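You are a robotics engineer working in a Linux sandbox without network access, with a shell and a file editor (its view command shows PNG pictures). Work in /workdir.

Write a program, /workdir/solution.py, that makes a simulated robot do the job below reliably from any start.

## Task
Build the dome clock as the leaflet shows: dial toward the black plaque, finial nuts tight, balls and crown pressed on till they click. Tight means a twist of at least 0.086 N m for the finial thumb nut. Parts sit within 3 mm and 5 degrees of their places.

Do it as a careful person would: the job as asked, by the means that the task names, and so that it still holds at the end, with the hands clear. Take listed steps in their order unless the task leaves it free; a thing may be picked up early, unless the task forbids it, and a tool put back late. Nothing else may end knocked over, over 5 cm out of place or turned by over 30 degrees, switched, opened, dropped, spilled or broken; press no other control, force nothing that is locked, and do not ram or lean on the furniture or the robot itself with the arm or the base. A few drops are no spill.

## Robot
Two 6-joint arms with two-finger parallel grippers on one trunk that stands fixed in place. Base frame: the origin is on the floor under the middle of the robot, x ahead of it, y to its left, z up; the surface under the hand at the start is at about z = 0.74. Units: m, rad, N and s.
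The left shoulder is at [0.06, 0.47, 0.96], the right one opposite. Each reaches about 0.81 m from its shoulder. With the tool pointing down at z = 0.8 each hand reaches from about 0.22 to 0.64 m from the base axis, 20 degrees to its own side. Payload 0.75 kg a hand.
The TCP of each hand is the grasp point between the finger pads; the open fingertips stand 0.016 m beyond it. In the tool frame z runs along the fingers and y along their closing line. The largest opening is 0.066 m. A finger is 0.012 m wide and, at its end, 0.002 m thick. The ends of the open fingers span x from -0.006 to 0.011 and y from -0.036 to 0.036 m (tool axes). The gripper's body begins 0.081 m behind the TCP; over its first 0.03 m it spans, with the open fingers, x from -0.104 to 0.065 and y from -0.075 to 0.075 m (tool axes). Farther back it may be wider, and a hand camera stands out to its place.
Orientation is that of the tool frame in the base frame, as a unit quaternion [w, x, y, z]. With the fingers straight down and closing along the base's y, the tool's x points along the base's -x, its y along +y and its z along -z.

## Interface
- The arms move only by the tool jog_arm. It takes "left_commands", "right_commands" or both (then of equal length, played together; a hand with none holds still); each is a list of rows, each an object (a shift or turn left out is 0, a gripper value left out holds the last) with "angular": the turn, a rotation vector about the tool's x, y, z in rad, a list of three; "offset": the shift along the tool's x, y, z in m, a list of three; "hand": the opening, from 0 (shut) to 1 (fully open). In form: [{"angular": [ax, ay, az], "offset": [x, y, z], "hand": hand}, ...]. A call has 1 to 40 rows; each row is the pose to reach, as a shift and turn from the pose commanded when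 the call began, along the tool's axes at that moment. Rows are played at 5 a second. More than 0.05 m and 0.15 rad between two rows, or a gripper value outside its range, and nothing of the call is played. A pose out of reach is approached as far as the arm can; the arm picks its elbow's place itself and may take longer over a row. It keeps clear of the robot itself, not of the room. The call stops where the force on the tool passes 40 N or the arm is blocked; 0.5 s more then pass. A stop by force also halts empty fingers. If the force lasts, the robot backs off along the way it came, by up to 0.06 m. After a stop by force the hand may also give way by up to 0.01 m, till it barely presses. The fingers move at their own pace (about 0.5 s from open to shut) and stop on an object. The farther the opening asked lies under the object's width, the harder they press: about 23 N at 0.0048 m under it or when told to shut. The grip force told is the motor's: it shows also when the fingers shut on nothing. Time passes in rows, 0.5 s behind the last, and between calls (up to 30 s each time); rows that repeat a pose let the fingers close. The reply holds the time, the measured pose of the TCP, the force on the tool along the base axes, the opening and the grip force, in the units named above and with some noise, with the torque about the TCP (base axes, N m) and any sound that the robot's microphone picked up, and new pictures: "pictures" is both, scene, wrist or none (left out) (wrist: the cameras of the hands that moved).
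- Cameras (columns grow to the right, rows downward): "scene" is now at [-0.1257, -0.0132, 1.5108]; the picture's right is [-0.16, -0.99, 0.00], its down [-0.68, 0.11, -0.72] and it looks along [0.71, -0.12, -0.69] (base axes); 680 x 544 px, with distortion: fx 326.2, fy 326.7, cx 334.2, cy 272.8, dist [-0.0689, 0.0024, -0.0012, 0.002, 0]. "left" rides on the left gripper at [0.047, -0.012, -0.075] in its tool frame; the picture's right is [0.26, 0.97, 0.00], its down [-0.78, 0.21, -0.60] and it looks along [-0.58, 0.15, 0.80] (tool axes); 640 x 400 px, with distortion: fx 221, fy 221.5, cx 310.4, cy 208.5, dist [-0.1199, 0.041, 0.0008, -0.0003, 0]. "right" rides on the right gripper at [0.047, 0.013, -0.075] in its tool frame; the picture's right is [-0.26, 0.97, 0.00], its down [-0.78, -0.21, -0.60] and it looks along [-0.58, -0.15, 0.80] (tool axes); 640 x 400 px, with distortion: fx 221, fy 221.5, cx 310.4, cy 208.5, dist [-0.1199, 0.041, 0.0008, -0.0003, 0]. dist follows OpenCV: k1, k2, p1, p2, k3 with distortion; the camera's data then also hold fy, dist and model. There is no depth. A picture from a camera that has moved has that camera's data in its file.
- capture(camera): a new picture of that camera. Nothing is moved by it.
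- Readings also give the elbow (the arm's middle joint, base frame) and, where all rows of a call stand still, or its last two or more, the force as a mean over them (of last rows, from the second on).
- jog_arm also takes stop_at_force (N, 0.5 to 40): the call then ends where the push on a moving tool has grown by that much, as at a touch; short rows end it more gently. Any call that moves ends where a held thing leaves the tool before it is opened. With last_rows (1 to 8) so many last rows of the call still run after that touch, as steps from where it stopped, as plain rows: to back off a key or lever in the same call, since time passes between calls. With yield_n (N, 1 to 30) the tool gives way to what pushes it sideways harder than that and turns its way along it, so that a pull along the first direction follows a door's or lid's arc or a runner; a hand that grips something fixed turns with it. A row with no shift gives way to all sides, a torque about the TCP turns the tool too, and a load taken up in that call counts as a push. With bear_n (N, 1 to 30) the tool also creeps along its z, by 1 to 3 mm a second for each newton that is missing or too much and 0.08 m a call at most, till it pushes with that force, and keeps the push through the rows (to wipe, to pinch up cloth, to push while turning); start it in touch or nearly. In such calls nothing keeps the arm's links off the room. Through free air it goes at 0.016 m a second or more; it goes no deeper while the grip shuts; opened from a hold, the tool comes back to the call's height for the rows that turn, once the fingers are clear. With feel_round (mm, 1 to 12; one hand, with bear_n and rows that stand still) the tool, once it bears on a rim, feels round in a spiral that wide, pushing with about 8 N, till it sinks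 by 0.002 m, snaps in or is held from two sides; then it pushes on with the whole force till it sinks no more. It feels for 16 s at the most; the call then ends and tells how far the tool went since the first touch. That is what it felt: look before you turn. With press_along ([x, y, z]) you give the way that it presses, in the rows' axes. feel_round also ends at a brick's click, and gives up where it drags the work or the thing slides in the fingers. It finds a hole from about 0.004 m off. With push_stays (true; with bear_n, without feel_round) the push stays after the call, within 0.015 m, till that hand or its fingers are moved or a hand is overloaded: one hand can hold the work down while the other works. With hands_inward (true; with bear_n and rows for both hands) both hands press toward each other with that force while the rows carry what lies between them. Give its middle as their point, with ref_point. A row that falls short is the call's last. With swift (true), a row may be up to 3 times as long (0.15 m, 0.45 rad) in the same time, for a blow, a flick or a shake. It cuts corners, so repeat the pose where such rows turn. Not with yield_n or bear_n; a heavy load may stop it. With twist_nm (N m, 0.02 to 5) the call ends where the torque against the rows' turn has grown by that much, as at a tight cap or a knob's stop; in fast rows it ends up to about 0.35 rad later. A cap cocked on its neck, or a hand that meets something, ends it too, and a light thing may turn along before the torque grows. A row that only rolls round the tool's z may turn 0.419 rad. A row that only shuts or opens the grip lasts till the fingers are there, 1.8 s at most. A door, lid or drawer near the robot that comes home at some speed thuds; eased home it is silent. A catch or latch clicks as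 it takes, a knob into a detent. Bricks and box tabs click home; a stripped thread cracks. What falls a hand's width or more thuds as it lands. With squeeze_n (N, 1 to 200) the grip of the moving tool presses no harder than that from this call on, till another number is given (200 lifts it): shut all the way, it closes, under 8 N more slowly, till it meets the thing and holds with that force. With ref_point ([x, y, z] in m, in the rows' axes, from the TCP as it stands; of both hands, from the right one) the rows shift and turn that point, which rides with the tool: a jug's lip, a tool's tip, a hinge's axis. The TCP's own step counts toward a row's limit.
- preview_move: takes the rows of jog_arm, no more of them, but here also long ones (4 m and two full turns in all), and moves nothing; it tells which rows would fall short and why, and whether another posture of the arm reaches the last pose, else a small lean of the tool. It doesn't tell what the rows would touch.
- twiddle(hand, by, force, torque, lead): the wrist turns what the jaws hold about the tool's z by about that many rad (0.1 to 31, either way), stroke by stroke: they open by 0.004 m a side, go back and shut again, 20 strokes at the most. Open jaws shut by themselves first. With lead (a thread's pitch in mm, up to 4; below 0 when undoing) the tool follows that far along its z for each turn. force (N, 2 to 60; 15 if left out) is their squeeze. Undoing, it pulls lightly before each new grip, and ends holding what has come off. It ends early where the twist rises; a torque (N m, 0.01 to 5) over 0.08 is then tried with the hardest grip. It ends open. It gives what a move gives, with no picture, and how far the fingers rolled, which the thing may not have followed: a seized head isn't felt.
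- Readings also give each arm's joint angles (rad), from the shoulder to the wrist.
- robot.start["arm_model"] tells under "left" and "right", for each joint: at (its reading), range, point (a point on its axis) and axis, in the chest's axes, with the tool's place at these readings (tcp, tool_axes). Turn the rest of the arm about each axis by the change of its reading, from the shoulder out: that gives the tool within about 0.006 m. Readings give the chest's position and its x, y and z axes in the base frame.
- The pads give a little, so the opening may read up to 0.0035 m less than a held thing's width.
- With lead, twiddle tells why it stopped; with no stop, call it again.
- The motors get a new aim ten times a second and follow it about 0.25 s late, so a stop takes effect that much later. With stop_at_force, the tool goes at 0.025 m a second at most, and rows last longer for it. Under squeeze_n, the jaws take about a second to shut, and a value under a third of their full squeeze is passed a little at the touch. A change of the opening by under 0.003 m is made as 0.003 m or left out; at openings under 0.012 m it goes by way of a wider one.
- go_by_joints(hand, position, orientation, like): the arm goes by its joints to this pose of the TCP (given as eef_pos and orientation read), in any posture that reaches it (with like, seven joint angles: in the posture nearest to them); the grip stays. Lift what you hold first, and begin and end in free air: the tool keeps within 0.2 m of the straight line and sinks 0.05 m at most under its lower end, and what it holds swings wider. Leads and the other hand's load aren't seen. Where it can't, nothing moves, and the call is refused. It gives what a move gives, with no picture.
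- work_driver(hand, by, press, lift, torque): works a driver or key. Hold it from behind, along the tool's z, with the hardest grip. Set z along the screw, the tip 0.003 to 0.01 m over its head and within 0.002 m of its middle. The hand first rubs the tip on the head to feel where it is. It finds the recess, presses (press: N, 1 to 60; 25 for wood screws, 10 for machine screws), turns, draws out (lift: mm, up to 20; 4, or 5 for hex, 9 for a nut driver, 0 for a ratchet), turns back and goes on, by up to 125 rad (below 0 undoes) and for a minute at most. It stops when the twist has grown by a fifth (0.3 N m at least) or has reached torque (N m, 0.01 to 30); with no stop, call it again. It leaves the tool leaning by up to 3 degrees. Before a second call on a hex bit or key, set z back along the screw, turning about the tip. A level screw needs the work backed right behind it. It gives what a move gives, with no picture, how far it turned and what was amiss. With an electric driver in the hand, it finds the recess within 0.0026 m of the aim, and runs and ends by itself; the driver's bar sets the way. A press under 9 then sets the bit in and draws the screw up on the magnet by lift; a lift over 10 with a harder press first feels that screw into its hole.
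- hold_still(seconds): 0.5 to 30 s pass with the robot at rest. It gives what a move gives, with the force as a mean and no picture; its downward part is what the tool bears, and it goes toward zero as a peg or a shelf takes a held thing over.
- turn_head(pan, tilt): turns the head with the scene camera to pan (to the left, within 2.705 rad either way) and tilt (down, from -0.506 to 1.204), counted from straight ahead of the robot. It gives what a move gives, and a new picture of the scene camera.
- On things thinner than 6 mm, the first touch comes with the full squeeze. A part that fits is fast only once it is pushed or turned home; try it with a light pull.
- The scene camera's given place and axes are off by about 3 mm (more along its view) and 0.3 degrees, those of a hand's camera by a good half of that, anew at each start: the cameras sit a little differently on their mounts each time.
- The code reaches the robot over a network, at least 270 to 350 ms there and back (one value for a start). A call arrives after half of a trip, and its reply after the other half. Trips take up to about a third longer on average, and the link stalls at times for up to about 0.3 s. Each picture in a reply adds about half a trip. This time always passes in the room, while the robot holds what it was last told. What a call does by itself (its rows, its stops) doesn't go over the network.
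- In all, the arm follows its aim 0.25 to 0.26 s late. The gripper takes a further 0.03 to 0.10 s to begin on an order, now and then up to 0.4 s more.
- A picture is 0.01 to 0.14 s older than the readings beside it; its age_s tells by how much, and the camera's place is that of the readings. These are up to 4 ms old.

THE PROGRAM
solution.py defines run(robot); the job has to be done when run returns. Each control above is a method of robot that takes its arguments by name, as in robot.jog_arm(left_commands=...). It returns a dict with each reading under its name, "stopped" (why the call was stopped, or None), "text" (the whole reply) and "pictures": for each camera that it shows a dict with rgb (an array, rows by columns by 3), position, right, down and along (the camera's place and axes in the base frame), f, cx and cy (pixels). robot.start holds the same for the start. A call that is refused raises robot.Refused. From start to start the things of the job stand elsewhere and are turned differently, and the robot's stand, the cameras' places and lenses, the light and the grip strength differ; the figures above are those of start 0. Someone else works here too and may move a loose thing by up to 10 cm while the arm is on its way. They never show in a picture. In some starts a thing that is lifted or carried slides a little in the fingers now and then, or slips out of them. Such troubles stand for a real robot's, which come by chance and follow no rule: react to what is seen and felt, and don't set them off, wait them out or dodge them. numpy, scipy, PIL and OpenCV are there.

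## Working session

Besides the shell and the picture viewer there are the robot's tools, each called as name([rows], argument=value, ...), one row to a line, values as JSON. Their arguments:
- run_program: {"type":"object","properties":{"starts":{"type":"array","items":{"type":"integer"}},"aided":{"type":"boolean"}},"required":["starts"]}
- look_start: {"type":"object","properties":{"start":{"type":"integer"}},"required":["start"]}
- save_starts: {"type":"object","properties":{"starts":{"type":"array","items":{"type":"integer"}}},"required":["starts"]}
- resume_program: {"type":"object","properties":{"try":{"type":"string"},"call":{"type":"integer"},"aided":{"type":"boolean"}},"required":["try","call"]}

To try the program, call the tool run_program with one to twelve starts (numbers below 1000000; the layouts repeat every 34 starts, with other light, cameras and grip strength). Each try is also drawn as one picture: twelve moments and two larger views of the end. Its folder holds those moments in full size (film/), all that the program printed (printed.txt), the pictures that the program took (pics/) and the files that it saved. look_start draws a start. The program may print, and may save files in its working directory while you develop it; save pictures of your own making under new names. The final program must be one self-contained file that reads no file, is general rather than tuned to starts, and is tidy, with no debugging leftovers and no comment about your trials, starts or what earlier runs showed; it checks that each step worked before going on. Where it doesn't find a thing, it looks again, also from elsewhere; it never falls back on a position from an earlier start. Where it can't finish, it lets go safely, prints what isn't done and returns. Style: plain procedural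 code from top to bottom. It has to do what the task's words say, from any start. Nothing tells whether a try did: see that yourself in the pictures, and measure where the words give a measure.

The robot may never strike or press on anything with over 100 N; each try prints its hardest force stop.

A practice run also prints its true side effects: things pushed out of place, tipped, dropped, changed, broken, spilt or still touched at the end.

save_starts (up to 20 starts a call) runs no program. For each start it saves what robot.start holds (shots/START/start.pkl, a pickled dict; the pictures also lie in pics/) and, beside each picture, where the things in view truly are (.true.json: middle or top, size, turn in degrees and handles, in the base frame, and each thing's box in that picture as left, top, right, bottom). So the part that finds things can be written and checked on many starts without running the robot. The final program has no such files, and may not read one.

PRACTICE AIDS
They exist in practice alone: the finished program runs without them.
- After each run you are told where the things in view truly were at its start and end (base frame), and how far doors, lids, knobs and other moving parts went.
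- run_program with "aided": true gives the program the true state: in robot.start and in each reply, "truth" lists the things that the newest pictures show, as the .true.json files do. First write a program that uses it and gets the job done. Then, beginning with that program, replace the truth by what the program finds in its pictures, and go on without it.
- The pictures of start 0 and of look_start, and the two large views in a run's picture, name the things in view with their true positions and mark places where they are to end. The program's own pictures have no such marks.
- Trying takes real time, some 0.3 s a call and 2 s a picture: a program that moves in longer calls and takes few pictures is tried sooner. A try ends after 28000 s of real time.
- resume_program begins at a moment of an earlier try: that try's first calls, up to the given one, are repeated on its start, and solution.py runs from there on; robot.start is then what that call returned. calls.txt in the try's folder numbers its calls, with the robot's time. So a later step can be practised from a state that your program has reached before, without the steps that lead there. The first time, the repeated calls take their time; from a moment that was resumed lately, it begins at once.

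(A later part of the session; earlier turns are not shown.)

```bash
cd /workdir; cat src/l_steps.py
```

```text
# ---------------------------------------------------------------- bringing the base within reach of both hands

# What it costs to clear a kind of thing out of the base's way, and to drag the base once.
BOTHER, DRAG = {"pillar": 3.0, "platform": 3.0, "dome": 3.0, "nut": 0.3}, 1.2
PIVOT = 0.053  # pulled sideways by a rod, the base turns about a point so far beyond its middle


def on_rods(height):
    return [pose_of(MM * np.array([side * ROD, 0, height])) for side in (-1, 1)]


def swept(start, end, count):
    """Poses of the base on its way, which is straight or an arc round a fixed point."""
    turn, shift, poses = wrap(yaw_of(end) - yaw_of(start)), end[:3, 3] - start[:3, 3], []
    for share in np.linspace(0, 1, count + 1):
        chord = share * np.sinc(share * turn / (2 * np.pi)) / np.sinc(turn / (2 * np.pi))
        poses.append(pose_of(start[:3, 3] + chord * rot_z((share - 1) * turn / 2) @ shift,
                             rot_z(share * turn) @ start[:3, :3]))
    return poses


def rooms_along(route, points):
    """How near the base's rim comes to each of the points as it goes from pose to pose."""
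    track = [route[0][:2, 3]] + [pose[:2, 3] for leg in zip(route, route[1:]) for pose in swept(*leg, 2)[1:]]
    least = np.linalg.norm(points - track[0], axis=1)
    for start, end in zip(track, track[1:]):
        share = np.clip((points - start) @ (end - start) / max(norm(end - start) ** 2, 1e-9), 0, 1)
        least = np.minimum(least, np.linalg.norm(points - start - share[:, None] * (end - start), axis=1))
    return least - BASE_RADIUS


def footprints():
    """The loose things other than the base, points round each of them, and where each one's points begin."""
    things = [thing for thing in THINGS.values() if thing["where"] == "loose" and thing["name"] != "base"]
    rings = []
    for thing in things:
        points = carry(place_of(thing), KINDS[thing["kind"]]["hull"]["corners"])[:, :2]
        corners = points[ConvexHull(points).vertices]
        rings.append(np.vstack([np.linspace(a, b, int(norm(b - a) / 0.015) + 1, endpoint=False)
                                for a, b in zip(corners, np.roll(corners, 1, 0))]))
    return things, np.vstack(rings), np.cumsum([0] + [len(ring) for ring in rings[:-1]])


def in_the_way(route, things, points, firsts):
    """The things that the base would brush past on this route, end up beside, or hem in against the robot."""
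    rooms = [np.minimum.reduceat(rooms_along(part, points), firsts) for part in (route[:1], route, route[-1:])]
    found = []
    for thing, first, least, last in zip(things, *rooms):
        hemmed = last < 0.02 or place_of(thing)[0, 3] < 0.24 and gap(place_of(thing), route[-1]) < 0.19
        if least < min(0.014, first - 0.002) or hemmed and thing["kind"] not in FIXTURES:
            found.append(thing)
    return found


def awkwardness(poses):
    """How hard the clock is to build at each pose: each rod has to be near one shoulder, and the middle near both."""
    points = np.array([(poses @ place)[:, :2, 3] for place in [np.eye(4)] + on_rods(0)])
    spans = np.array([np.linalg.norm(points - SHOULDER[hand][:2], axis=2) for hand in HANDS])
    middle, rods = spans[:, 0].max(0), spans[:, 1:].min(0).max(0)
    tall = [middle_of(THINGS["dome"])[None]] if "dome" in THINGS else []
    room = KDTree(np.vstack(tall + [ROOM["leaflet"], [[9, 9, 9]]])[:, :2]).query(points[0])[0]
    excess = [(rods - 0.49) / 0.035, (rods - 0.545) / 0.008, (middle - 0.54) / 0.035, (0.26 - room) / 0.06]
    return (np.maximum(excess, 0) ** 2).sum(0)


def routes_from(here):
    """Ways to move the base, as its poses from drag to drag: it turns by a rod, and slides by its empty socket."""
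    spots = ROOM["table"][ROOM["inside"] > BASE_RADIUS + 0.012]
    turns = [pose_of([x, 0, 0], rot_z(angle * DEG)) @ pose_of([-x, 0, 0])
             for x in (-PIVOT, PIVOT) for angle in range(-90, 91, 15) if angle]
    routes = [[here, here @ turn] for turn in turns]
    for spot in () if built("pendulum") else spots[(spots[:, 0] < 0.47) & (np.abs(spots[:, 1]) < 0.1)]:
        slid = pose_of([*spot, TABLE], here[:3, :3])
        routes += [[here, slid]] + [[here, slid, slid @ turn] for turn in turns]
        routes += [route + [pose_of(slid[:3, 3], route[1][:3, :3])] for route in routes[:len(turns)]]
    off = KDTree(spots).query([[route[1][:2, 3], route[-1][:2, 3]] for route in routes])[0].max(1)
    return [route for route, distance in zip(routes, off) if distance < 0.0075]


def best_route(bother, refused):
    """The best route for the base, counting the trouble of clearing it; it has no drag if the base had best stay."""
    here, prints = place_of(THINGS["base"]), footprints()

    def trouble(route):
        things = in_the_way(route, *prints)
        for thing in (thing for thing in things if thing["name"] not in bother):
            bother[thing["name"]] = BOTHER.get(thing["kind"], 1.0) + 12 * (not has_grip(thing))
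        return sum(bother[thing["name"]] for thing in things)

    routes = [[here]] + routes_from(here)
    costs = awkwardness(np.array([route[-1] for route in routes]))
    costs += [DRAG * (len(route) - 1) + 0.4 * abs(wrap(yaw_of(route[-1]) - yaw_of(here))) for route in routes]
    best = (costs[0] + min(trouble([here]), 30), [here])
    for k in np.argsort(costs[1:]) + 1:
        if costs[k] >= best[0]:
            break
        if all(norm(twist_between(routes[k][1], pose) * [1, 1, 0, 0, 0, 0.1]) > 0.03 for pose in refused):
            best = min(best, (costs[k] + trouble(routes[k]), routes[k]), key=lambda option: option[0])
    return best[1]


def plan_drag(goal):
    """A grip with which one hand can take the base to the goal: on its socket, or on the rod that goes farther."""
    here, pinch, best = place_of(THINGS["base"]), np.eye(4), {"cost": np.inf}
    if abs(wrap(yaw_of(goal) - yaw_of(here))) > 0.1:
        pinch = max(on_rods(0), key=lambda rod: gap(here @ rod, goal @ rod))
    clock = [thing for thing in THINGS.values() if thing["name"] == "base" or thing["where"] in ("built", "watched")]
    own = np.vstack([carry(place_of(thing), KINDS[thing["kind"]]["skin"]) for thing in clock])
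    beside = own[(own[:, 2] > TABLE + 0.045) & (np.linalg.norm(own[:, :2] - (here @ pinch)[:2, 3], axis=1) > 0.02)]
    cloud = obstacles([thing["name"] for thing in clock])
    around = np.hstack([cloud, beside.T])
    for hand, grip in product(HANDS, grips_on("base", here)):
        if gap(grip["grip"] @ pose_of(grip["pad"]), pinch) > 0.01:
            continue
        hold, way = station(hand, here @ grip["grip"], LIFT), [pose @ grip["grip"] for pose in swept(here, goal, 6)]
        cost = hold["cost"]
        path = cost < best["cost"] and joints_along(hand, way + [shifted(way[-1], LIFT * UP)], hold["path"][0])
        if path and cost + max(map(strain, path)) < best["cost"]:
            cost += max(map(strain, path)) + crowding(hold, grip["opening"], around, own.T)
            if cost < best["cost"]:
                cost += crowding({"hand": hand, "path": path, "crowding": None}, grip["opening"], cloud)
            if cost < best["cost"]:
                best = dict(grip, cost=cost, hand=hand, take=hold, goal=goal)
    return best if best["cost"] < np.inf else None


def drag(plan):
    base, hand = THINGS["base"], plan["hand"]
    grasp(base, plan)
    start, grip = place_of(base), inverse(place_of(base)) @ tool_now(hand)
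    count = 1 + int(max(gap(start, plan["goal"]) / 0.04, abs(twist_between(start, plan["goal"])[5]) / 0.25))
    for number, stop in enumerate(swept(start, plan["goal"], count)[1:] + [plan["goal"]]):
        if not slide(hand, shifted(stop @ grip, 0.001 * UP), pace=0.01) or not holds(hand, plan):
            break
        pose = tool_now(hand) @ inverse(grip)
        put_disc(pose_of([*pose[:2, 3], TABLE], rot_z(yaw_of(pose))), 0.004 if number == count else 0.015)
    ARMS[hand]["trim"][:] = 0
    rest(hand)
    set_opening(hand, plan["opening"])
    rise(hand, LIFT)
    settle_base(40 * DEG)


def keep_free(route):
    spots = ROOM["table"][rooms_along(route, ROOM["table"]) < 0.015]
    ROOM["reserved"] = np.c_[spots, np.full(len(spots), TABLE)]


def bring_within_reach():
    """Moves the base to where the hands reach all of it, clearing loose parts out of its way."""
    stuck, refused = dict.fromkeys(FIXTURES, np.inf), []
    for _ in range(12):
        route = best_route(dict(stuck), refused)
        keep_free(route)
        if len(route) == 1:
            return
        for thing in in_the_way(route, *footprints()):
            if not (put_away(thing) or clear_round(thing) and put_away(thing)):
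                stuck[thing["name"]] = np.inf
                break
        else:
            if glance():
                plan = plan_drag(route[1])
                if plan:
                    drag(plan)
                else:
                    refused.append(route[1])
    raise RuntimeError("the base can't be brought within reach")


def make_room():
    """Moves away the small parts that the hands couldn't take any more once the clock stands beside them."""
    glance()
    base = place_of(THINGS["base"])
    keep_free([base])
    ROOM["coming"] = np.vstack([carry(shifted(base, PLATFORM_SEAT * MM * UP), KINDS[kind]["skin"])
                                for kind in ("platform", "movement")])
    ROOM["reserved"] = np.vstack([ROOM["reserved"], ROOM["coming"]])
    try:
        for name in ("nut 1", "nut 2", "movement", "crown"):
            if name in THINGS and gap(place_of(THINGS[name]), base) < 0.2 and not has_grip(THINGS[name]):
                ROOM["coming"], coming = np.zeros((0, 3)), ROOM["coming"]
                put_away(THINGS[name])
                ROOM["coming"] = coming
    finally:
        ROOM["coming"] = np.zeros((0, 3))


def place_base():
    bring_within_reach()
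    make_room()
    if not check_front("base"):
        raise RuntimeError("the plaque can't be made out")


# ---------------------------------------------------------------- the steps of the leaflet

# Heights of the seats above the base's underside (mm), and where the balls sit on the pendulum.
PILLAR_SEAT, PLATFORM_SEAT, DOME_SEAT = 28.0, 98.0, 19.5
NUT_STOP = 0.005  # a nut slides down its rod till it is so far above the platform
NUT_HOLD = 0.0215  # the TCP's height above the platform while a nut is turned
PINS = [spun(np.eye(4), (45 + 90 * k) * DEG) @ pose_of([PIN_CIRCLE * MM, 0, 18 * MM]) for k in range(4)]


def next_of(kind):
    """The name of a part of this kind that is still to be put on: one in a hand, else the nearest."""
    left = [thing for thing in THINGS.values() if thing["kind"] == kind and thing["where"] in ("loose", *HANDS)]
    if not left:
        raise RuntimeError("a %s is not to be found" % kind)
    base = place_of(THINGS["base"])
    return min(left, key=lambda thing: (thing["where"] == "loose") * gap(place_of(thing), base))["name"]


def vacant(seats, host, kind):
    places = [inverse(place_of(THINGS[host])) @ place_of(thing) for thing in built(kind)]
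    return [seat for seat in seats if all(gap(seat, place) > 0.01 for place in places)]


def fit_pendulum():
    if not built("pendulum"):
        seat_part("pendulum", "base", all_round(pose_of([0, 0, 28 * MM]), 4), (SOCKET_TOP - 28) * MM, 0.10)
    examine("pendulum", 8 * DEG)


def press_ball(ball):
    """Presses a ball till it clicks. The pendulum may spin under the fingers, so at need all balls are pressed."""
    NOW["part"] = ball
    for target in [ball, ball] + built("ball"):
        if ball["clicked"]:
            return
        press_on(target, (0, 0, 18.7), 0)
        examine("pendulum", 44 * DEG)
        if not ball["clicked"] and not sits(target):
            ball["clicked"] = target is not ball
            lose(target)
            raise RuntimeError("a ball has come off its pin")
    if not ball["clicked"]:
        raise RuntimeError("a ball doesn't click")


def stand_ball(name):
    """Makes sure that a ball stands on its flat; where the hand can't lean far enough, it is turned there by stages."""
    for _ in range(8):
        if known(name)["where"] in HANDS:
            return
        examine_ball(name)
        ball = THINGS[name]
        if upright(place_of(ball)):
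            return
        if not has_grip(ball):
            clear_round(ball)
        plan = plan_turning(ball)
        take(ball, plan)
        set_down(ball, plan)
    raise RuntimeError("a ball won't stand on its flat")


def plan_turning(ball):
    """The carry that sets a ball down as nearly upright as can be; for one on its top, any heading will do."""
    here, spots, best = place_of(ball), free_spots(ball)[:5], (np.inf, None)
    if tilt_of(here) > 170 * DEG:
        away = min((here[:2, 3] - SHOULDER[hand][:2] for hand in HANDS), key=norm)
        here = pose_of(here[:3, 3], rot_z(np.arctan2(away[1], away[0])) @ rot_y(179.9 * DEG))
        put_at_rest(ball["name"], here, 0.001, 0.002)
    for stage, tilt in enumerate(tilt for tilt in BALL_TILTS if tilt * DEG < tilt_of(here) + 0.1):
        for number, spot in enumerate(spots):
            if best[0] > 3 * stage + 0.5 * number:
                plan = plan_carry(ball, here, all_rests("ball", spot, rot_y(tilt * DEG)), LIFT)
                if plan and plan["cost"] + 3 * stage + 0.5 * number < best[0]:
                    best = (plan["cost"] + 3 * stage + 0.5 * number, plan)
    if not best[1]:
        raise RuntimeError("no hand can turn a ball")
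    return best[1]


def fit_balls():
    """Opposite pins take their balls in turn, so that the pendulum leans as little as can be."""
    if THINGS["pendulum"]["where"] != "watched":
        examine("pendulum", 44 * DEG)
    while True:
        for ball in built("ball"):
            press_ball(ball)
        pins = vacant(PINS, "pendulum", "ball")
        if not pins:
            return
        if len(pins) == 3:
            pins = [max(pins, key=lambda pin: gap(pin, built("ball")[0]["mount"]))]
        name = next_of("ball")
        stand_ball(name)
        seat_part(name, "pendulum", [pose for pin in pins for pose in all_round(pin)], 0.006, 0.075)
        examine("pendulum", 44 * DEG)


def true_pendulum():
    """Turns the pendulum by its knob till its arms stand midway between the rods."""
    for _ in range(5):
        settle_base(25 * DEG)
        pendulum = examine("pendulum", 20 * DEG)
        turn = wrap(yaw_of(place_of(THINGS["base"])) - yaw_of(place_of(pendulum)), np.pi / 2)
        if abs(turn) < 2 * DEG:
            fasten(pendulum, "base", place_of(pendulum))
            return
        goal = pose_of(place_of(pendulum)[:3, 3], rot_z(yaw_of(place_of(pendulum)) + turn))
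        plan = plan_carry(pendulum, place_of(pendulum), [goal], LIFT)
        if not plan:
            raise RuntimeError("no hand can turn the pendulum")
        grasp(pendulum, plan)
        slide(plan["hand"], goal @ inverse(place_of(pendulum)) @ tool_now(plan["hand"]), pace=0.01, learn=False)
        fasten(pendulum, "base", goal)
        leave(plan)
    raise RuntimeError("the pendulum doesn't stay as it is turned")


def fit_pillars():
    if not built("pillar") and not held_things():
        make_room()
    while len(built("pillar")) < 2:
        name = next_of("pillar")
        pose = place_of(THINGS[name])
        if THINGS[name]["where"] == "loose" and not upright(pose) and pose[:2, 2] @ pose[:2, 3] > 0:
            put_at_rest(name, pose @ pose_of([0, 0, 70 * MM], rot_x(np.pi)), 0.002, 0.05)  # either end may be its top
        seats = [pose for seat in vacant(on_rods(PILLAR_SEAT), "base", "pillar") for pose in all_round(seat)]
        seat_part(name, "base", seats, (ROD_TOP - PILLAR_SEAT) * MM, 0.125)


def fit_platform():
    if not built("platform"):
        before = yaw_of(place_of(THINGS["base"]))
        settle_base(15 * DEG)
        change = wrap(yaw_of(place_of(THINGS["base"])) - before)
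        if abs(change) < 3 * DEG:  # the rods showed better without the pillars
            put("base", spun(place_of(THINGS["base"]), -change / 2), doubt_of(0.001, 0.01))
        seats = all_round(pose_of([0, 0, PLATFORM_SEAT * MM]), 2)
        seat_part("platform", "base", seats, (ROD_TOP - PLATFORM_SEAT) * MM, 0.07)
    examine_top(12 * DEG)


def pinch_line(hand):
    """The upright plane midway between the pads, as a level direction and a distance along it."""
    tool = tool_now(hand)
    return tool[:2, 1], tool[:2, 1] @ carry(tool, ARMS[hand]["point"])[:2]


def hover(hand, foot, shift=(0, 0), least=-2.0, **options):
    """Rests the arm over the nut whose foot is to end there, making up for what the hand has sunk or risen."""
    high = tool_now(hand)[2, 3] - foot[2] - NUT_HOLD
    rest(hand, shift, np.interp(high, [0.003 * least, 0.002, 0.003, 0.006], [least, 0.7, 0.7, 1.5]), **options)


def check_nut_held(hand):
    if not 0.011 < width_now(hand) < 0.019:
        raise RuntimeError("the fingers have lost the nut")


def regrip(hand, foot, back):
    """Opens, rolls back and shuts on the nut again. Each grip tells more of where its foot is, which is corrected."""
    last = pinch_line(hand)
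    foot[:2] += last[0] * (last[1] - last[0] @ foot[:2])
    hover(hand, foot, opening=0.026)
    if back:
        roll(hand, back)
    for attempt in range(3):
        if attempt:
            set_opening(hand, 0.026)
        for _ in range(4):
            off, high = foot - carry(tool_now(hand), ARMS[hand]["point"]), tool_now(hand)[2, 3] - foot[2] - NUT_HOLD
            if norm(off[:2]) < 0.001 and -0.0025 < high < 0.003:
                break
            hover(hand, foot, off)
        set_opening(hand, 0)
        check_nut_held(hand)
        line = pinch_line(hand)
        if abs(np.linalg.det([last[0], line[0]])) > 0.5:
            foot[:2] = np.linalg.solve([last[0], line[0]], [last[1], line[1]])
        else:
            foot[:2] += line[0] * (line[1] - line[0] @ foot[:2])
        if abs(carry(inverse(tool_now(hand)), foot + 0.0105 * UP)[0] - ARMS[hand]["point"][0]) < 0.0017:
            break
    hover(hand, foot, least=-0.3)


def twist_now(hand):
    return NOW["reply"][hand + "_wrist_torque"][2]


def run_free(hand, free):
    """One long stroke on a nut, gathering the twists that are read while it runs free. False once it turns stiffly."""
    left = 2.6 - MIRROR[hand] * joints_now(hand)[5]
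    count = max(int(left / 1.2), 1)
    for _ in range(count):
        start = tool_now(hand)
        stiff = not roll(hand, left / count, twist_nm=0.2) or twist_now(hand) > np.median(free) + 0.075
        check_nut_held(hand)
        if stiff or gap(start, tool_now(hand)) > 0.0028:
            return False
        free.append(twist_now(hand))
    return True


def turn_tight(hand, free):
    """Turns a nut on by small steps. True once the twist shows that it is tight."""
    twists = [0.0, 0.0]
    for _ in range(14):
        roll(hand, 0.08)
        check_nut_held(hand)
        twists.append(twist_now(hand) - np.median(free))
        if np.median(twists[-3:]) > 0.115:
            return True
    return False


def screw_down(hand, foot, free):
    """Runs the nut down its rod stroke by stroke, then turns it tight; one that was run down before is tried first."""
    ARMS[hand]["point"] = np.array([0.001, 0, 0.01])
    rest(hand, down=1.0)
    stiff = len(free) > 12
    for _ in range(22):
        if stiff or not run_free(hand, free):
            regrip(hand, foot, min(0.0, 0.5 - MIRROR[hand] * joints_now(hand)[5]))
            if turn_tight(hand, free):
                hover(hand, foot, opening=0.026)
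                return
        stiff = False
        regrip(hand, foot, -2.6 - MIRROR[hand] * joints_now(hand)[5])
    raise RuntimeError("a nut doesn't get tight")


def tighten(nut):
    """Takes a nut that sits on its rod from above and screws it down; the base may slide meanwhile."""
    pose = shifted(place_of(nut), NUT_STOP * UP)
    plan = plan_carry(nut, pose, [pose], LIFT, steepest=0)
    if not plan:
        bring_within_reach()
        raise RuntimeError("no hand could turn a nut")
    watch("base", doubt_of(0.001, 0.015))
    grasp(nut, dict(plan, grip=shifted(plan["grip"], NUT_STOP * UP)))
    was, foot = place_of(nut)[:3, 3], place_of(nut)[:3, 3].copy()
    try:
        screw_down(plan["hand"], foot, nut.setdefault("free", [WRIST_DRAG] * 3))
        nut["tight"] = True
    finally:
        put_disc(shifted(place_of(THINGS["base"]), foot - was), 0.008)
    rise(plan["hand"], 0.06)


def fit_nuts():
    while True:
        slack = [nut for nut in built("nut") if not nut["tight"]]
        rods = vacant(on_rods(PLATFORM_SEAT + 3), "base", "nut")
        if slack and not sits(slack[0], (NUT_STOP, NUT_STOP / 2, 0)):
            lose(slack[0])
            raise RuntimeError("a nut isn't on its rod")
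        if slack:
            tighten(slack[0])
            settle_base(32 * DEG)
        elif rods:
            seat_part(next_of("nut"), "base", [pose for rod in rods for pose in all_round(rod)],
                      (ROD_TOP - PLATFORM_SEAT - 3) * MM, 0.06, short=NUT_STOP)
            examine_top(8 * DEG)
        else:
            return


def fit_movement():
    if not built("movement"):
        movement = known("movement")
        for _ in range(3):
            if not upright(movement["stay"]["pose"]):
                shift_aside("movement", lambda pose: upright(pose) and {"cost": 0.0})
        if not upright(movement["stay"]["pose"]):
            raise RuntimeError("no hand can stand the movement up")
        if movement["where"] == "loose" and not check_front("movement"):
            put_away(movement)
            raise RuntimeError("the dial can't be made out")
        check_front("base")
        platform = examine("platform", 4 * DEG)
        turn = np.pi * (place_of(platform)[:3, 1] @ place_of(THINGS["base"])[:3, 1] < 0)
        seat_part("movement", "platform", [pose_of([0, 0, 3 * MM], rot_z(turn))], 0.010, 0.07)
        fasten(platform, "base", place_of(platform))
    examine("movement", 4 * DEG)


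def fit_crown():
    if not built("crown"):
        seat_part("crown", "movement", all_round(pose_of([0, 0, 64.2 * MM])), 0.0078, 0.06, short=0.0025)
    crown = NOW["part"] = THINGS["crown"]
    if not crown["clicked"]:
        press_on(crown, (0, 0, 25.7), 0.009)
    if not crown["clicked"]:
        examine("movement", 8 * DEG)
        if not sits(crown, (0, 0.002, 0.004)):
            lose(crown)
        raise RuntimeError("the crown doesn't click")
    fasten(THINGS["movement"], "base", place_of(THINGS["movement"]))


def dome_is_home():
    """Measures the dome by its knob, and tells whether that stands where it does on a dome that is all the way down."""
    base = watch("base", doubt_of(0.002))
    dome = put("dome", place_of(THINGS["dome"]), doubt_of(0.005, height=0.004))
    views = []
    try:
        for _ in range(3):
            views.append(look_at(middle_of(dome), 0.1, views))
        seen = sum("dome" in notice(view, ["base", "dome"]) for view in views)
    finally:
        fasten(dome, "base", place_of(dome))
    if seen < 2:
        raise RuntimeError("the dome doesn't show on the base")
    return gap(place_of(dome), place_of(base)) < 0.006 and dome["mount"][2, 3] < DOME_SEAT * MM + 0.0035


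def fit_dome():
    seats = all_round(pose_of([0, 0, DOME_SEAT * MM]))
    if not built("dome"):
        watch("base", doubt_of(0.003, 0.03))
        close_views([middle_of(THINGS["base"])], 0.16, 2)
        seat_part("dome", "base", seats, 0.085, 0.205)
    for offset in SEARCH:
        if dome_is_home():
            return
        dome = THINGS["dome"]
        seat = pose_of(carry(place_of(THINGS["base"]), DOME_SEAT * MM * UP), place_of(dome)[:3, :3])
        plan = plan_carry(dome, place_of(dome), [seat], LIFT)
        if not plan:
            break
        grasp(dome, plan)
        goal = shifted(seat @ inverse(place_of(dome)) @ tool_now(plan["hand"]), offset[:3])
        rise(plan["hand"], 0.015)
        slide(plan["hand"], shifted(goal, 0.025 * UP), pace=0.005)
        let_down(plan["hand"], goal, 0.008, 0.0)
        fasten(dome, "base", seat)
        leave(plan)
    raise RuntimeError("the dome doesn't go all the way down")


STEPS = [("finding the parts", survey), ("placing the base", place_base), ("the pendulum", fit_pendulum),
         ("the balls", fit_balls), ("turning the pendulum true", true_pendulum), ("the pillars", fit_pillars),
         ("the platform", fit_platform), ("the nuts", fit_nuts), ("the movement", fit_movement),
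         ("the crown", fit_crown), ("the dome", fit_dome), ("clearing the hands", park)]
```

```bash
cd /workdir/dev; python -c "import du,H"; cat H.py | head -120; cat ../tmp/d2.py; cat ../tmp/r1.py
```

```text
"""dev harness: logs every call, keeps replies (pictures included) for later."""
import sys, time, traceback, os
sys.path.insert(0,'/workdir/dev')
from du import *
import S
L={'f':None,'n':0,'replies':[],'tag':'','t0':0,'depth':0}
def say(*a,show=False):
    print(*a,file=L['f'],flush=True)
    if show: print(*a)
def tag(t): L['tag']=t; say('##',t)
def brief(r,h):
    p=S.true_pose(h,read_joints(r,h),read_pose(r,h))
    return f"{h[0].upper()} {np.round(p[:3,3]*1000,1)} F{r[h+'_wrist_force']} T{r[h+'_wrist_torque']} w{r[h+'_gripper_width']*1000:.1f} g{r[h+'_gripper_force']}"
class Proxy:
    def __init__(s,robot): s.robot=robot; s.start=robot.start; s.Refused=robot.Refused
    def __getattr__(s,control):
        def call(**a):
            try: r=getattr(s.robot,control)(**a)
            except s.robot.Refused as e:
                say('REFUSED',control,str(e)[:150]); L['n']+=L.get('count_refused',0); raise
            L['n']+=1
            h=a.get('hand') or ('left' if 'left_commands' in a else 'right' if 'right_commands' in a else None)
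            extra=[l for l in r['text'].split('\n') if l and not l.startswith(('left_','right_','chest','head','time')) and 'joints allow' not in l]
            opts={k:v for k,v in a.items() if not k.endswith('commands') and k not in('hand','position','orientation','like') and v!='none'}
            say(f"{L['n']:4d} {r.get('time',0):6.1f}/{time.time()-L['t0']:.0f} {control[:6]}{len(a.get(str(h)+'_commands',[]))}",brief(r,h) if h and h+'_eef_pos' in r else '',opts or '',r['stopped'] or '',extra or '')
            k=dict(r,tag=L['tag'],n=L['n'],errors={c:e.copy() for c,e in S.ERRORS.items()},args=a); k.pop('text')
            if r.get('pictures'):
                k['things']={t['name']:(t['kind'],t['where'],S.place_of(t)) for t in S.THINGS.values()}
                k['pictures']={c:dict(p,rgb=cv2.imencode('.jpg',p['rgb'][...,::-1],[cv2.IMWRITE_JPEG_QUALITY,97,cv2.IMWRITE_JPEG_SAMPLING_FACTOR,cv2.IMWRITE_JPEG_SAMPLING_FACTOR_444])[1]) for c,p in r['pictures'].items()}
            L['replies'].append(k); L['time']=r.get('time',L.get('time',0))
            if r.get('truth'): L['truth']=r['truth']
            return r
        return call
def short(x):
    if isinstance(x,dict):
        if 'name' in x: return x['name']
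        if 'cost' in x and 'hand' in x:
            t=x.get('take',{}).get('tool'); u=x.get('set',{}).get('tool')
            return f"<{x['hand'][0]} c{x['cost']:.1f}"+''.join(f" lean{tilt_of(p@FLIP)/DEG:.0f}" for p in (t,u) if p is not None)+'>'
        if 'camera' in x: return 'view'+str(x.get('seen',''))
        return 'dict'
    if isinstance(x,np.ndarray): return str(np.round(x[:3,3]*1000,1))+f'y{yaw_of(x)/DEG:.1f}t{tilt_of(x)/DEG:.1f}' if x.shape==(4,4) else str(np.round(x,4)) if x.size<7 else 'arr'
    if isinstance(x,(list,tuple)): return str(list(x)) if all(isinstance(y,str) for y in x) else f'[{len(x)}]'
    if isinstance(x,float): return f'{x:.4f}'
    return '' if callable(x) else str(x)
def trace(name,after=None,before=True):
    f=getattr(S,name)
    def g(*a,**k):
        if before: say('>',name,*[short(x) for x in a])
        out=f(*a,**k)
        if after: say('<',name,after(out,*a))
        return out
    setattr(S,name,g)
def state(names=None): return '; '.join(f"{t['name']}:{t['where'][0]} {short(place_of(t))}" for t in S.THINGS.values() if names is None or t['name'] in names)
def begin(robot,n=0):
    robot=Proxy(robot)
    L.update(f=open('log.txt','w'),n=n,replies=[],t0=time.time())
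    S.NOW.update(robot=robot,reply=robot.start)
    for h in HANDS: S.ARMS[h]['aim']=read_pose(robot.start,h)
    L['replies'].append(dict(robot.start,tag='start',n=n))
    S.print=lambda *a: (say('!!',L['n'],*a,show=True), sys.exc_info()[0] not in (None,RuntimeError) and say(traceback.format_exc()[-600:],show=True))
    for n in ('take','set_down','seat_part','leave','drag','settle_base','tighten','take_stock','stand_back','search','preview','bring','clear_deck'): trace(n)
    trace('true_rest',lambda o,v,k,*a:f'{k} {len(v)} {o[0]:.2f} {short(o[1])}',False); trace('seek_on_deck',lambda o,*a:f'{o[0]:.2f} {short(o[1])}',False)
    trace('sits',lambda o,*a:o,False); trace('dome_is_home',lambda o:f"{o} {short(S.THINGS['dome']['mount'])}",False)
    trace('press_on',lambda o,t,*a:t['clicked']); trace('examine_ball',lambda o,n:state([n])); trace('ball_pose',lambda o,*a:f'{short(o[0])} {o[1]:.2f}',False); trace('examine',lambda o,*a:short(place_of(o)))
    trace('check_front',lambda o,n:state([n])); trace('front_evidence',lambda o,*a:'%.2f'%o,False)
    trace('notice',lambda o,*a:' '.join(x.replace(' ','') for x in o),False)
    trace('measure_held',lambda o,t,*a:f"{o} {short(t['in_hand'])}",False)
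    trace('find',lambda o,n,v:state(n),False); trace('find_turn',lambda o,t,*a:f"{o} {short(place_of(t))}",False)
    trace('refit',lambda o,t,*a:f"{o} {short(place_of(t))}",False); trace('find_rods',lambda o,*a:state(['base']),False)
    trace('let_down',lambda o,h,g,e,s:f"{o} miss {np.round(miss(h,g)*1e3,1)} short {s*1e3:.1f} q3 {joints_now(h)[2]:.2f}"); trace('lower',lambda o,h,g,*a:f"{o} miss {np.round(miss(h,g)*1e3,1)}",False)
    return robot
def end():
    pickle.dump(L['replies'],open('log.pkl','wb')); say('calls %d sim %.0f real %.0f'%(L['n'],L.get('time',0),time.time()-L['t0']),show=True)
STATE=('LOST','THINGS','STAYS','DOUBT','ERRORS','ARMS','ROOM','COLOUR_GAIN')
def checkpoint(name):
    pickle.dump((L['n'],{k:getattr(S,k) for k in STATE}),open(f'ck_{name}.pkl','wb')); say('CHECKPOINT',name,L['n'],'|',state())
def restore(path):
    n,d=pickle.load(open(path,'rb')); L['n']=n
    for k,v in d.items():
        o=getattr(S,k)
        if isinstance(o,list): o[:]=v
        else: o.clear(); o.update(v)
def guarded(f):
    def run(robot):
        robot=begin(robot)
        try: f(robot)
        except Exception: say(traceback.format_exc()[-700:],show=True)
        finally: end()
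    return run
def job(first=0,last=99,attempts=None):
    if attempts: S.ATTEMPTS=attempts
    for k,(title,step) in enumerate(S.STEPS):
        if first<=k<=last:
            tag(title)
            if not S.carry_out(title,step):
                say('FAILED at',title,show=True); checkpoint('fail'); return
            checkpoint(str(k))
def replies(run):
    R=pickle.load(open(glob.glob(f'/workdir/runs/{run}*/log.pkl')[0],'rb'))
    return {r['n']:r for r in R}
def view_at(R,n,cam=None,errors=True):
    r=R[n]; cam=cam or list(r['pictures'])[0]; p=r['pictures'][cam]
    if p['rgb'].ndim<3: p['rgb']=cv2.imdecode(p['rgb'],1)[...,::-1]
    if errors and 'errors' in r:
        for c,e in r['errors'].items(): S.ERRORS[c]=e.copy()
    v=view_of(r,cam); v['n']=n; v['tag']=r['tag']; v['things']=r.get('things'); return v
def ori(az,lean=0): return rot_z(az*DEG)@rot_y(-lean*DEG)@FLIP[:3,:3]
def true(*names):
    for t in L.get('truth',[]):
        if NAMES.get(t['name']) in names: say('   TRUE',t['name'],t['centre'],'yaw',t['yaw'],'tilt',t['tilt'],t['foot_top_z'])
def inject(count=3,kinds=('pendulum','pillar','platform','nut','movement','crown')):
    """dev only: lets go of some parts at lift or in mid travel, to exercise the recoveries"""
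    start=int(os.getcwd().split('start')[-1]); rng=np.random.default_rng(start)
    todo={kinds[(start+k*(1+start//6%2))%len(kinds)]:rng.choice(['lift','way']) for k in range(count)}
    say('INJECT',{k:str(v) for k,v in todo.items()},show=True)
    rise,swing=S.rise,S.swing
    def due(hand,when):
        t=S.held_by(hand)
        if t and todo.get(t['kind'])==when: del todo[t['kind']]; return True
import glob,re,sys,pickle
sys.path.insert(0,'/workdir/dev')
from H import *
for f in sorted(glob.glob('/workdir/runs/0[34]*_start*/log.txt')):
    run=f.split('/')[3]
    if run[:3]<sys.argv[1]: continue
    L=open(f).read().split('\n'); R=None
    for i,l in enumerate(L):
        if l.startswith('> drag'):
            j=next((k for k in range(i+1,len(L)) if L[k].startswith(('> settle','!!'))),len(L))
            seg=L[i:j]; g=[x for x in seg if 'jog' in x and float(re.search(r' g(-?[\d.]+)',x).group(1))>8]
            if len(g)<2: continue
            try: R=R or replies(run)
            except Exception: break
            ns=[int(x.split()[0]) for x in g]; k=next((a for a,x in enumerate(g) if 'left the tool' in x),None)
            h='left' if ' L [' in g[0] else 'right'; r=R[ns[0]]
            for c,e in r['errors'].items(): S.ERRORS[c]=e.copy()
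            T=lambda n:S.true_pose(h,read_joints(R[n],h),read_pose(R[n],h))
            a=T(ns[0]); b=T(ns[k if k is not None else -2]); d=b[:3,3]-a[:3,3]; y=a[:3,1]; 
            m=[x for x in seg if x.startswith('< lower')][-1].split('miss')[1]; m=np.array([float(v) for v in m.strip(' []').split()])
            fw=np.cross(y,UP)
            print(run[2:3]+run[9:],f"w{r[h+'_gripper_width']*1e3:.0f} g{r[h+'_gripper_force']:.0f} l{l.split('lean')[1][:-1]}",'SLIP%d->%.0f'%(k,R[ns[k]][h+'_gripper_width']*1e3) if k is not None else 'ok',f"x{d@fw*1e3:.0f} y{d@y*1e3:.0f} z{d[2]*1e3:.0f} t{twist_between(a,b)[5]/DEG:.0f} m{m@fw:.0f},{m[2]:.0f}",end=' | ')
import sys; sys.path.insert(0,'/workdir/dev')
from dry import *
for i in map(int,sys.argv[1:]):
    layout(i); EV.clear(); t0=time.time(); res=''
    try: S.bring_within_reach()
    except RuntimeError as e: res=str(e)
    b=place_of(THINGS['base']); rods=max(min(norm((b@r)[:2,3]-SHOULDER[h][:2]) for h in HANDS) for r in S.on_rods(0))
    print(i,res,'%.0fs aw %.1f rod %.3f'%(time.time()-t0,S.awkwardness(b[None])[0],rods),' '.join(e.replace('take ','').replace('  ',' ').replace('lean','').replace('0.','.') for e in EV if 'down' not in e),flush=True)
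```

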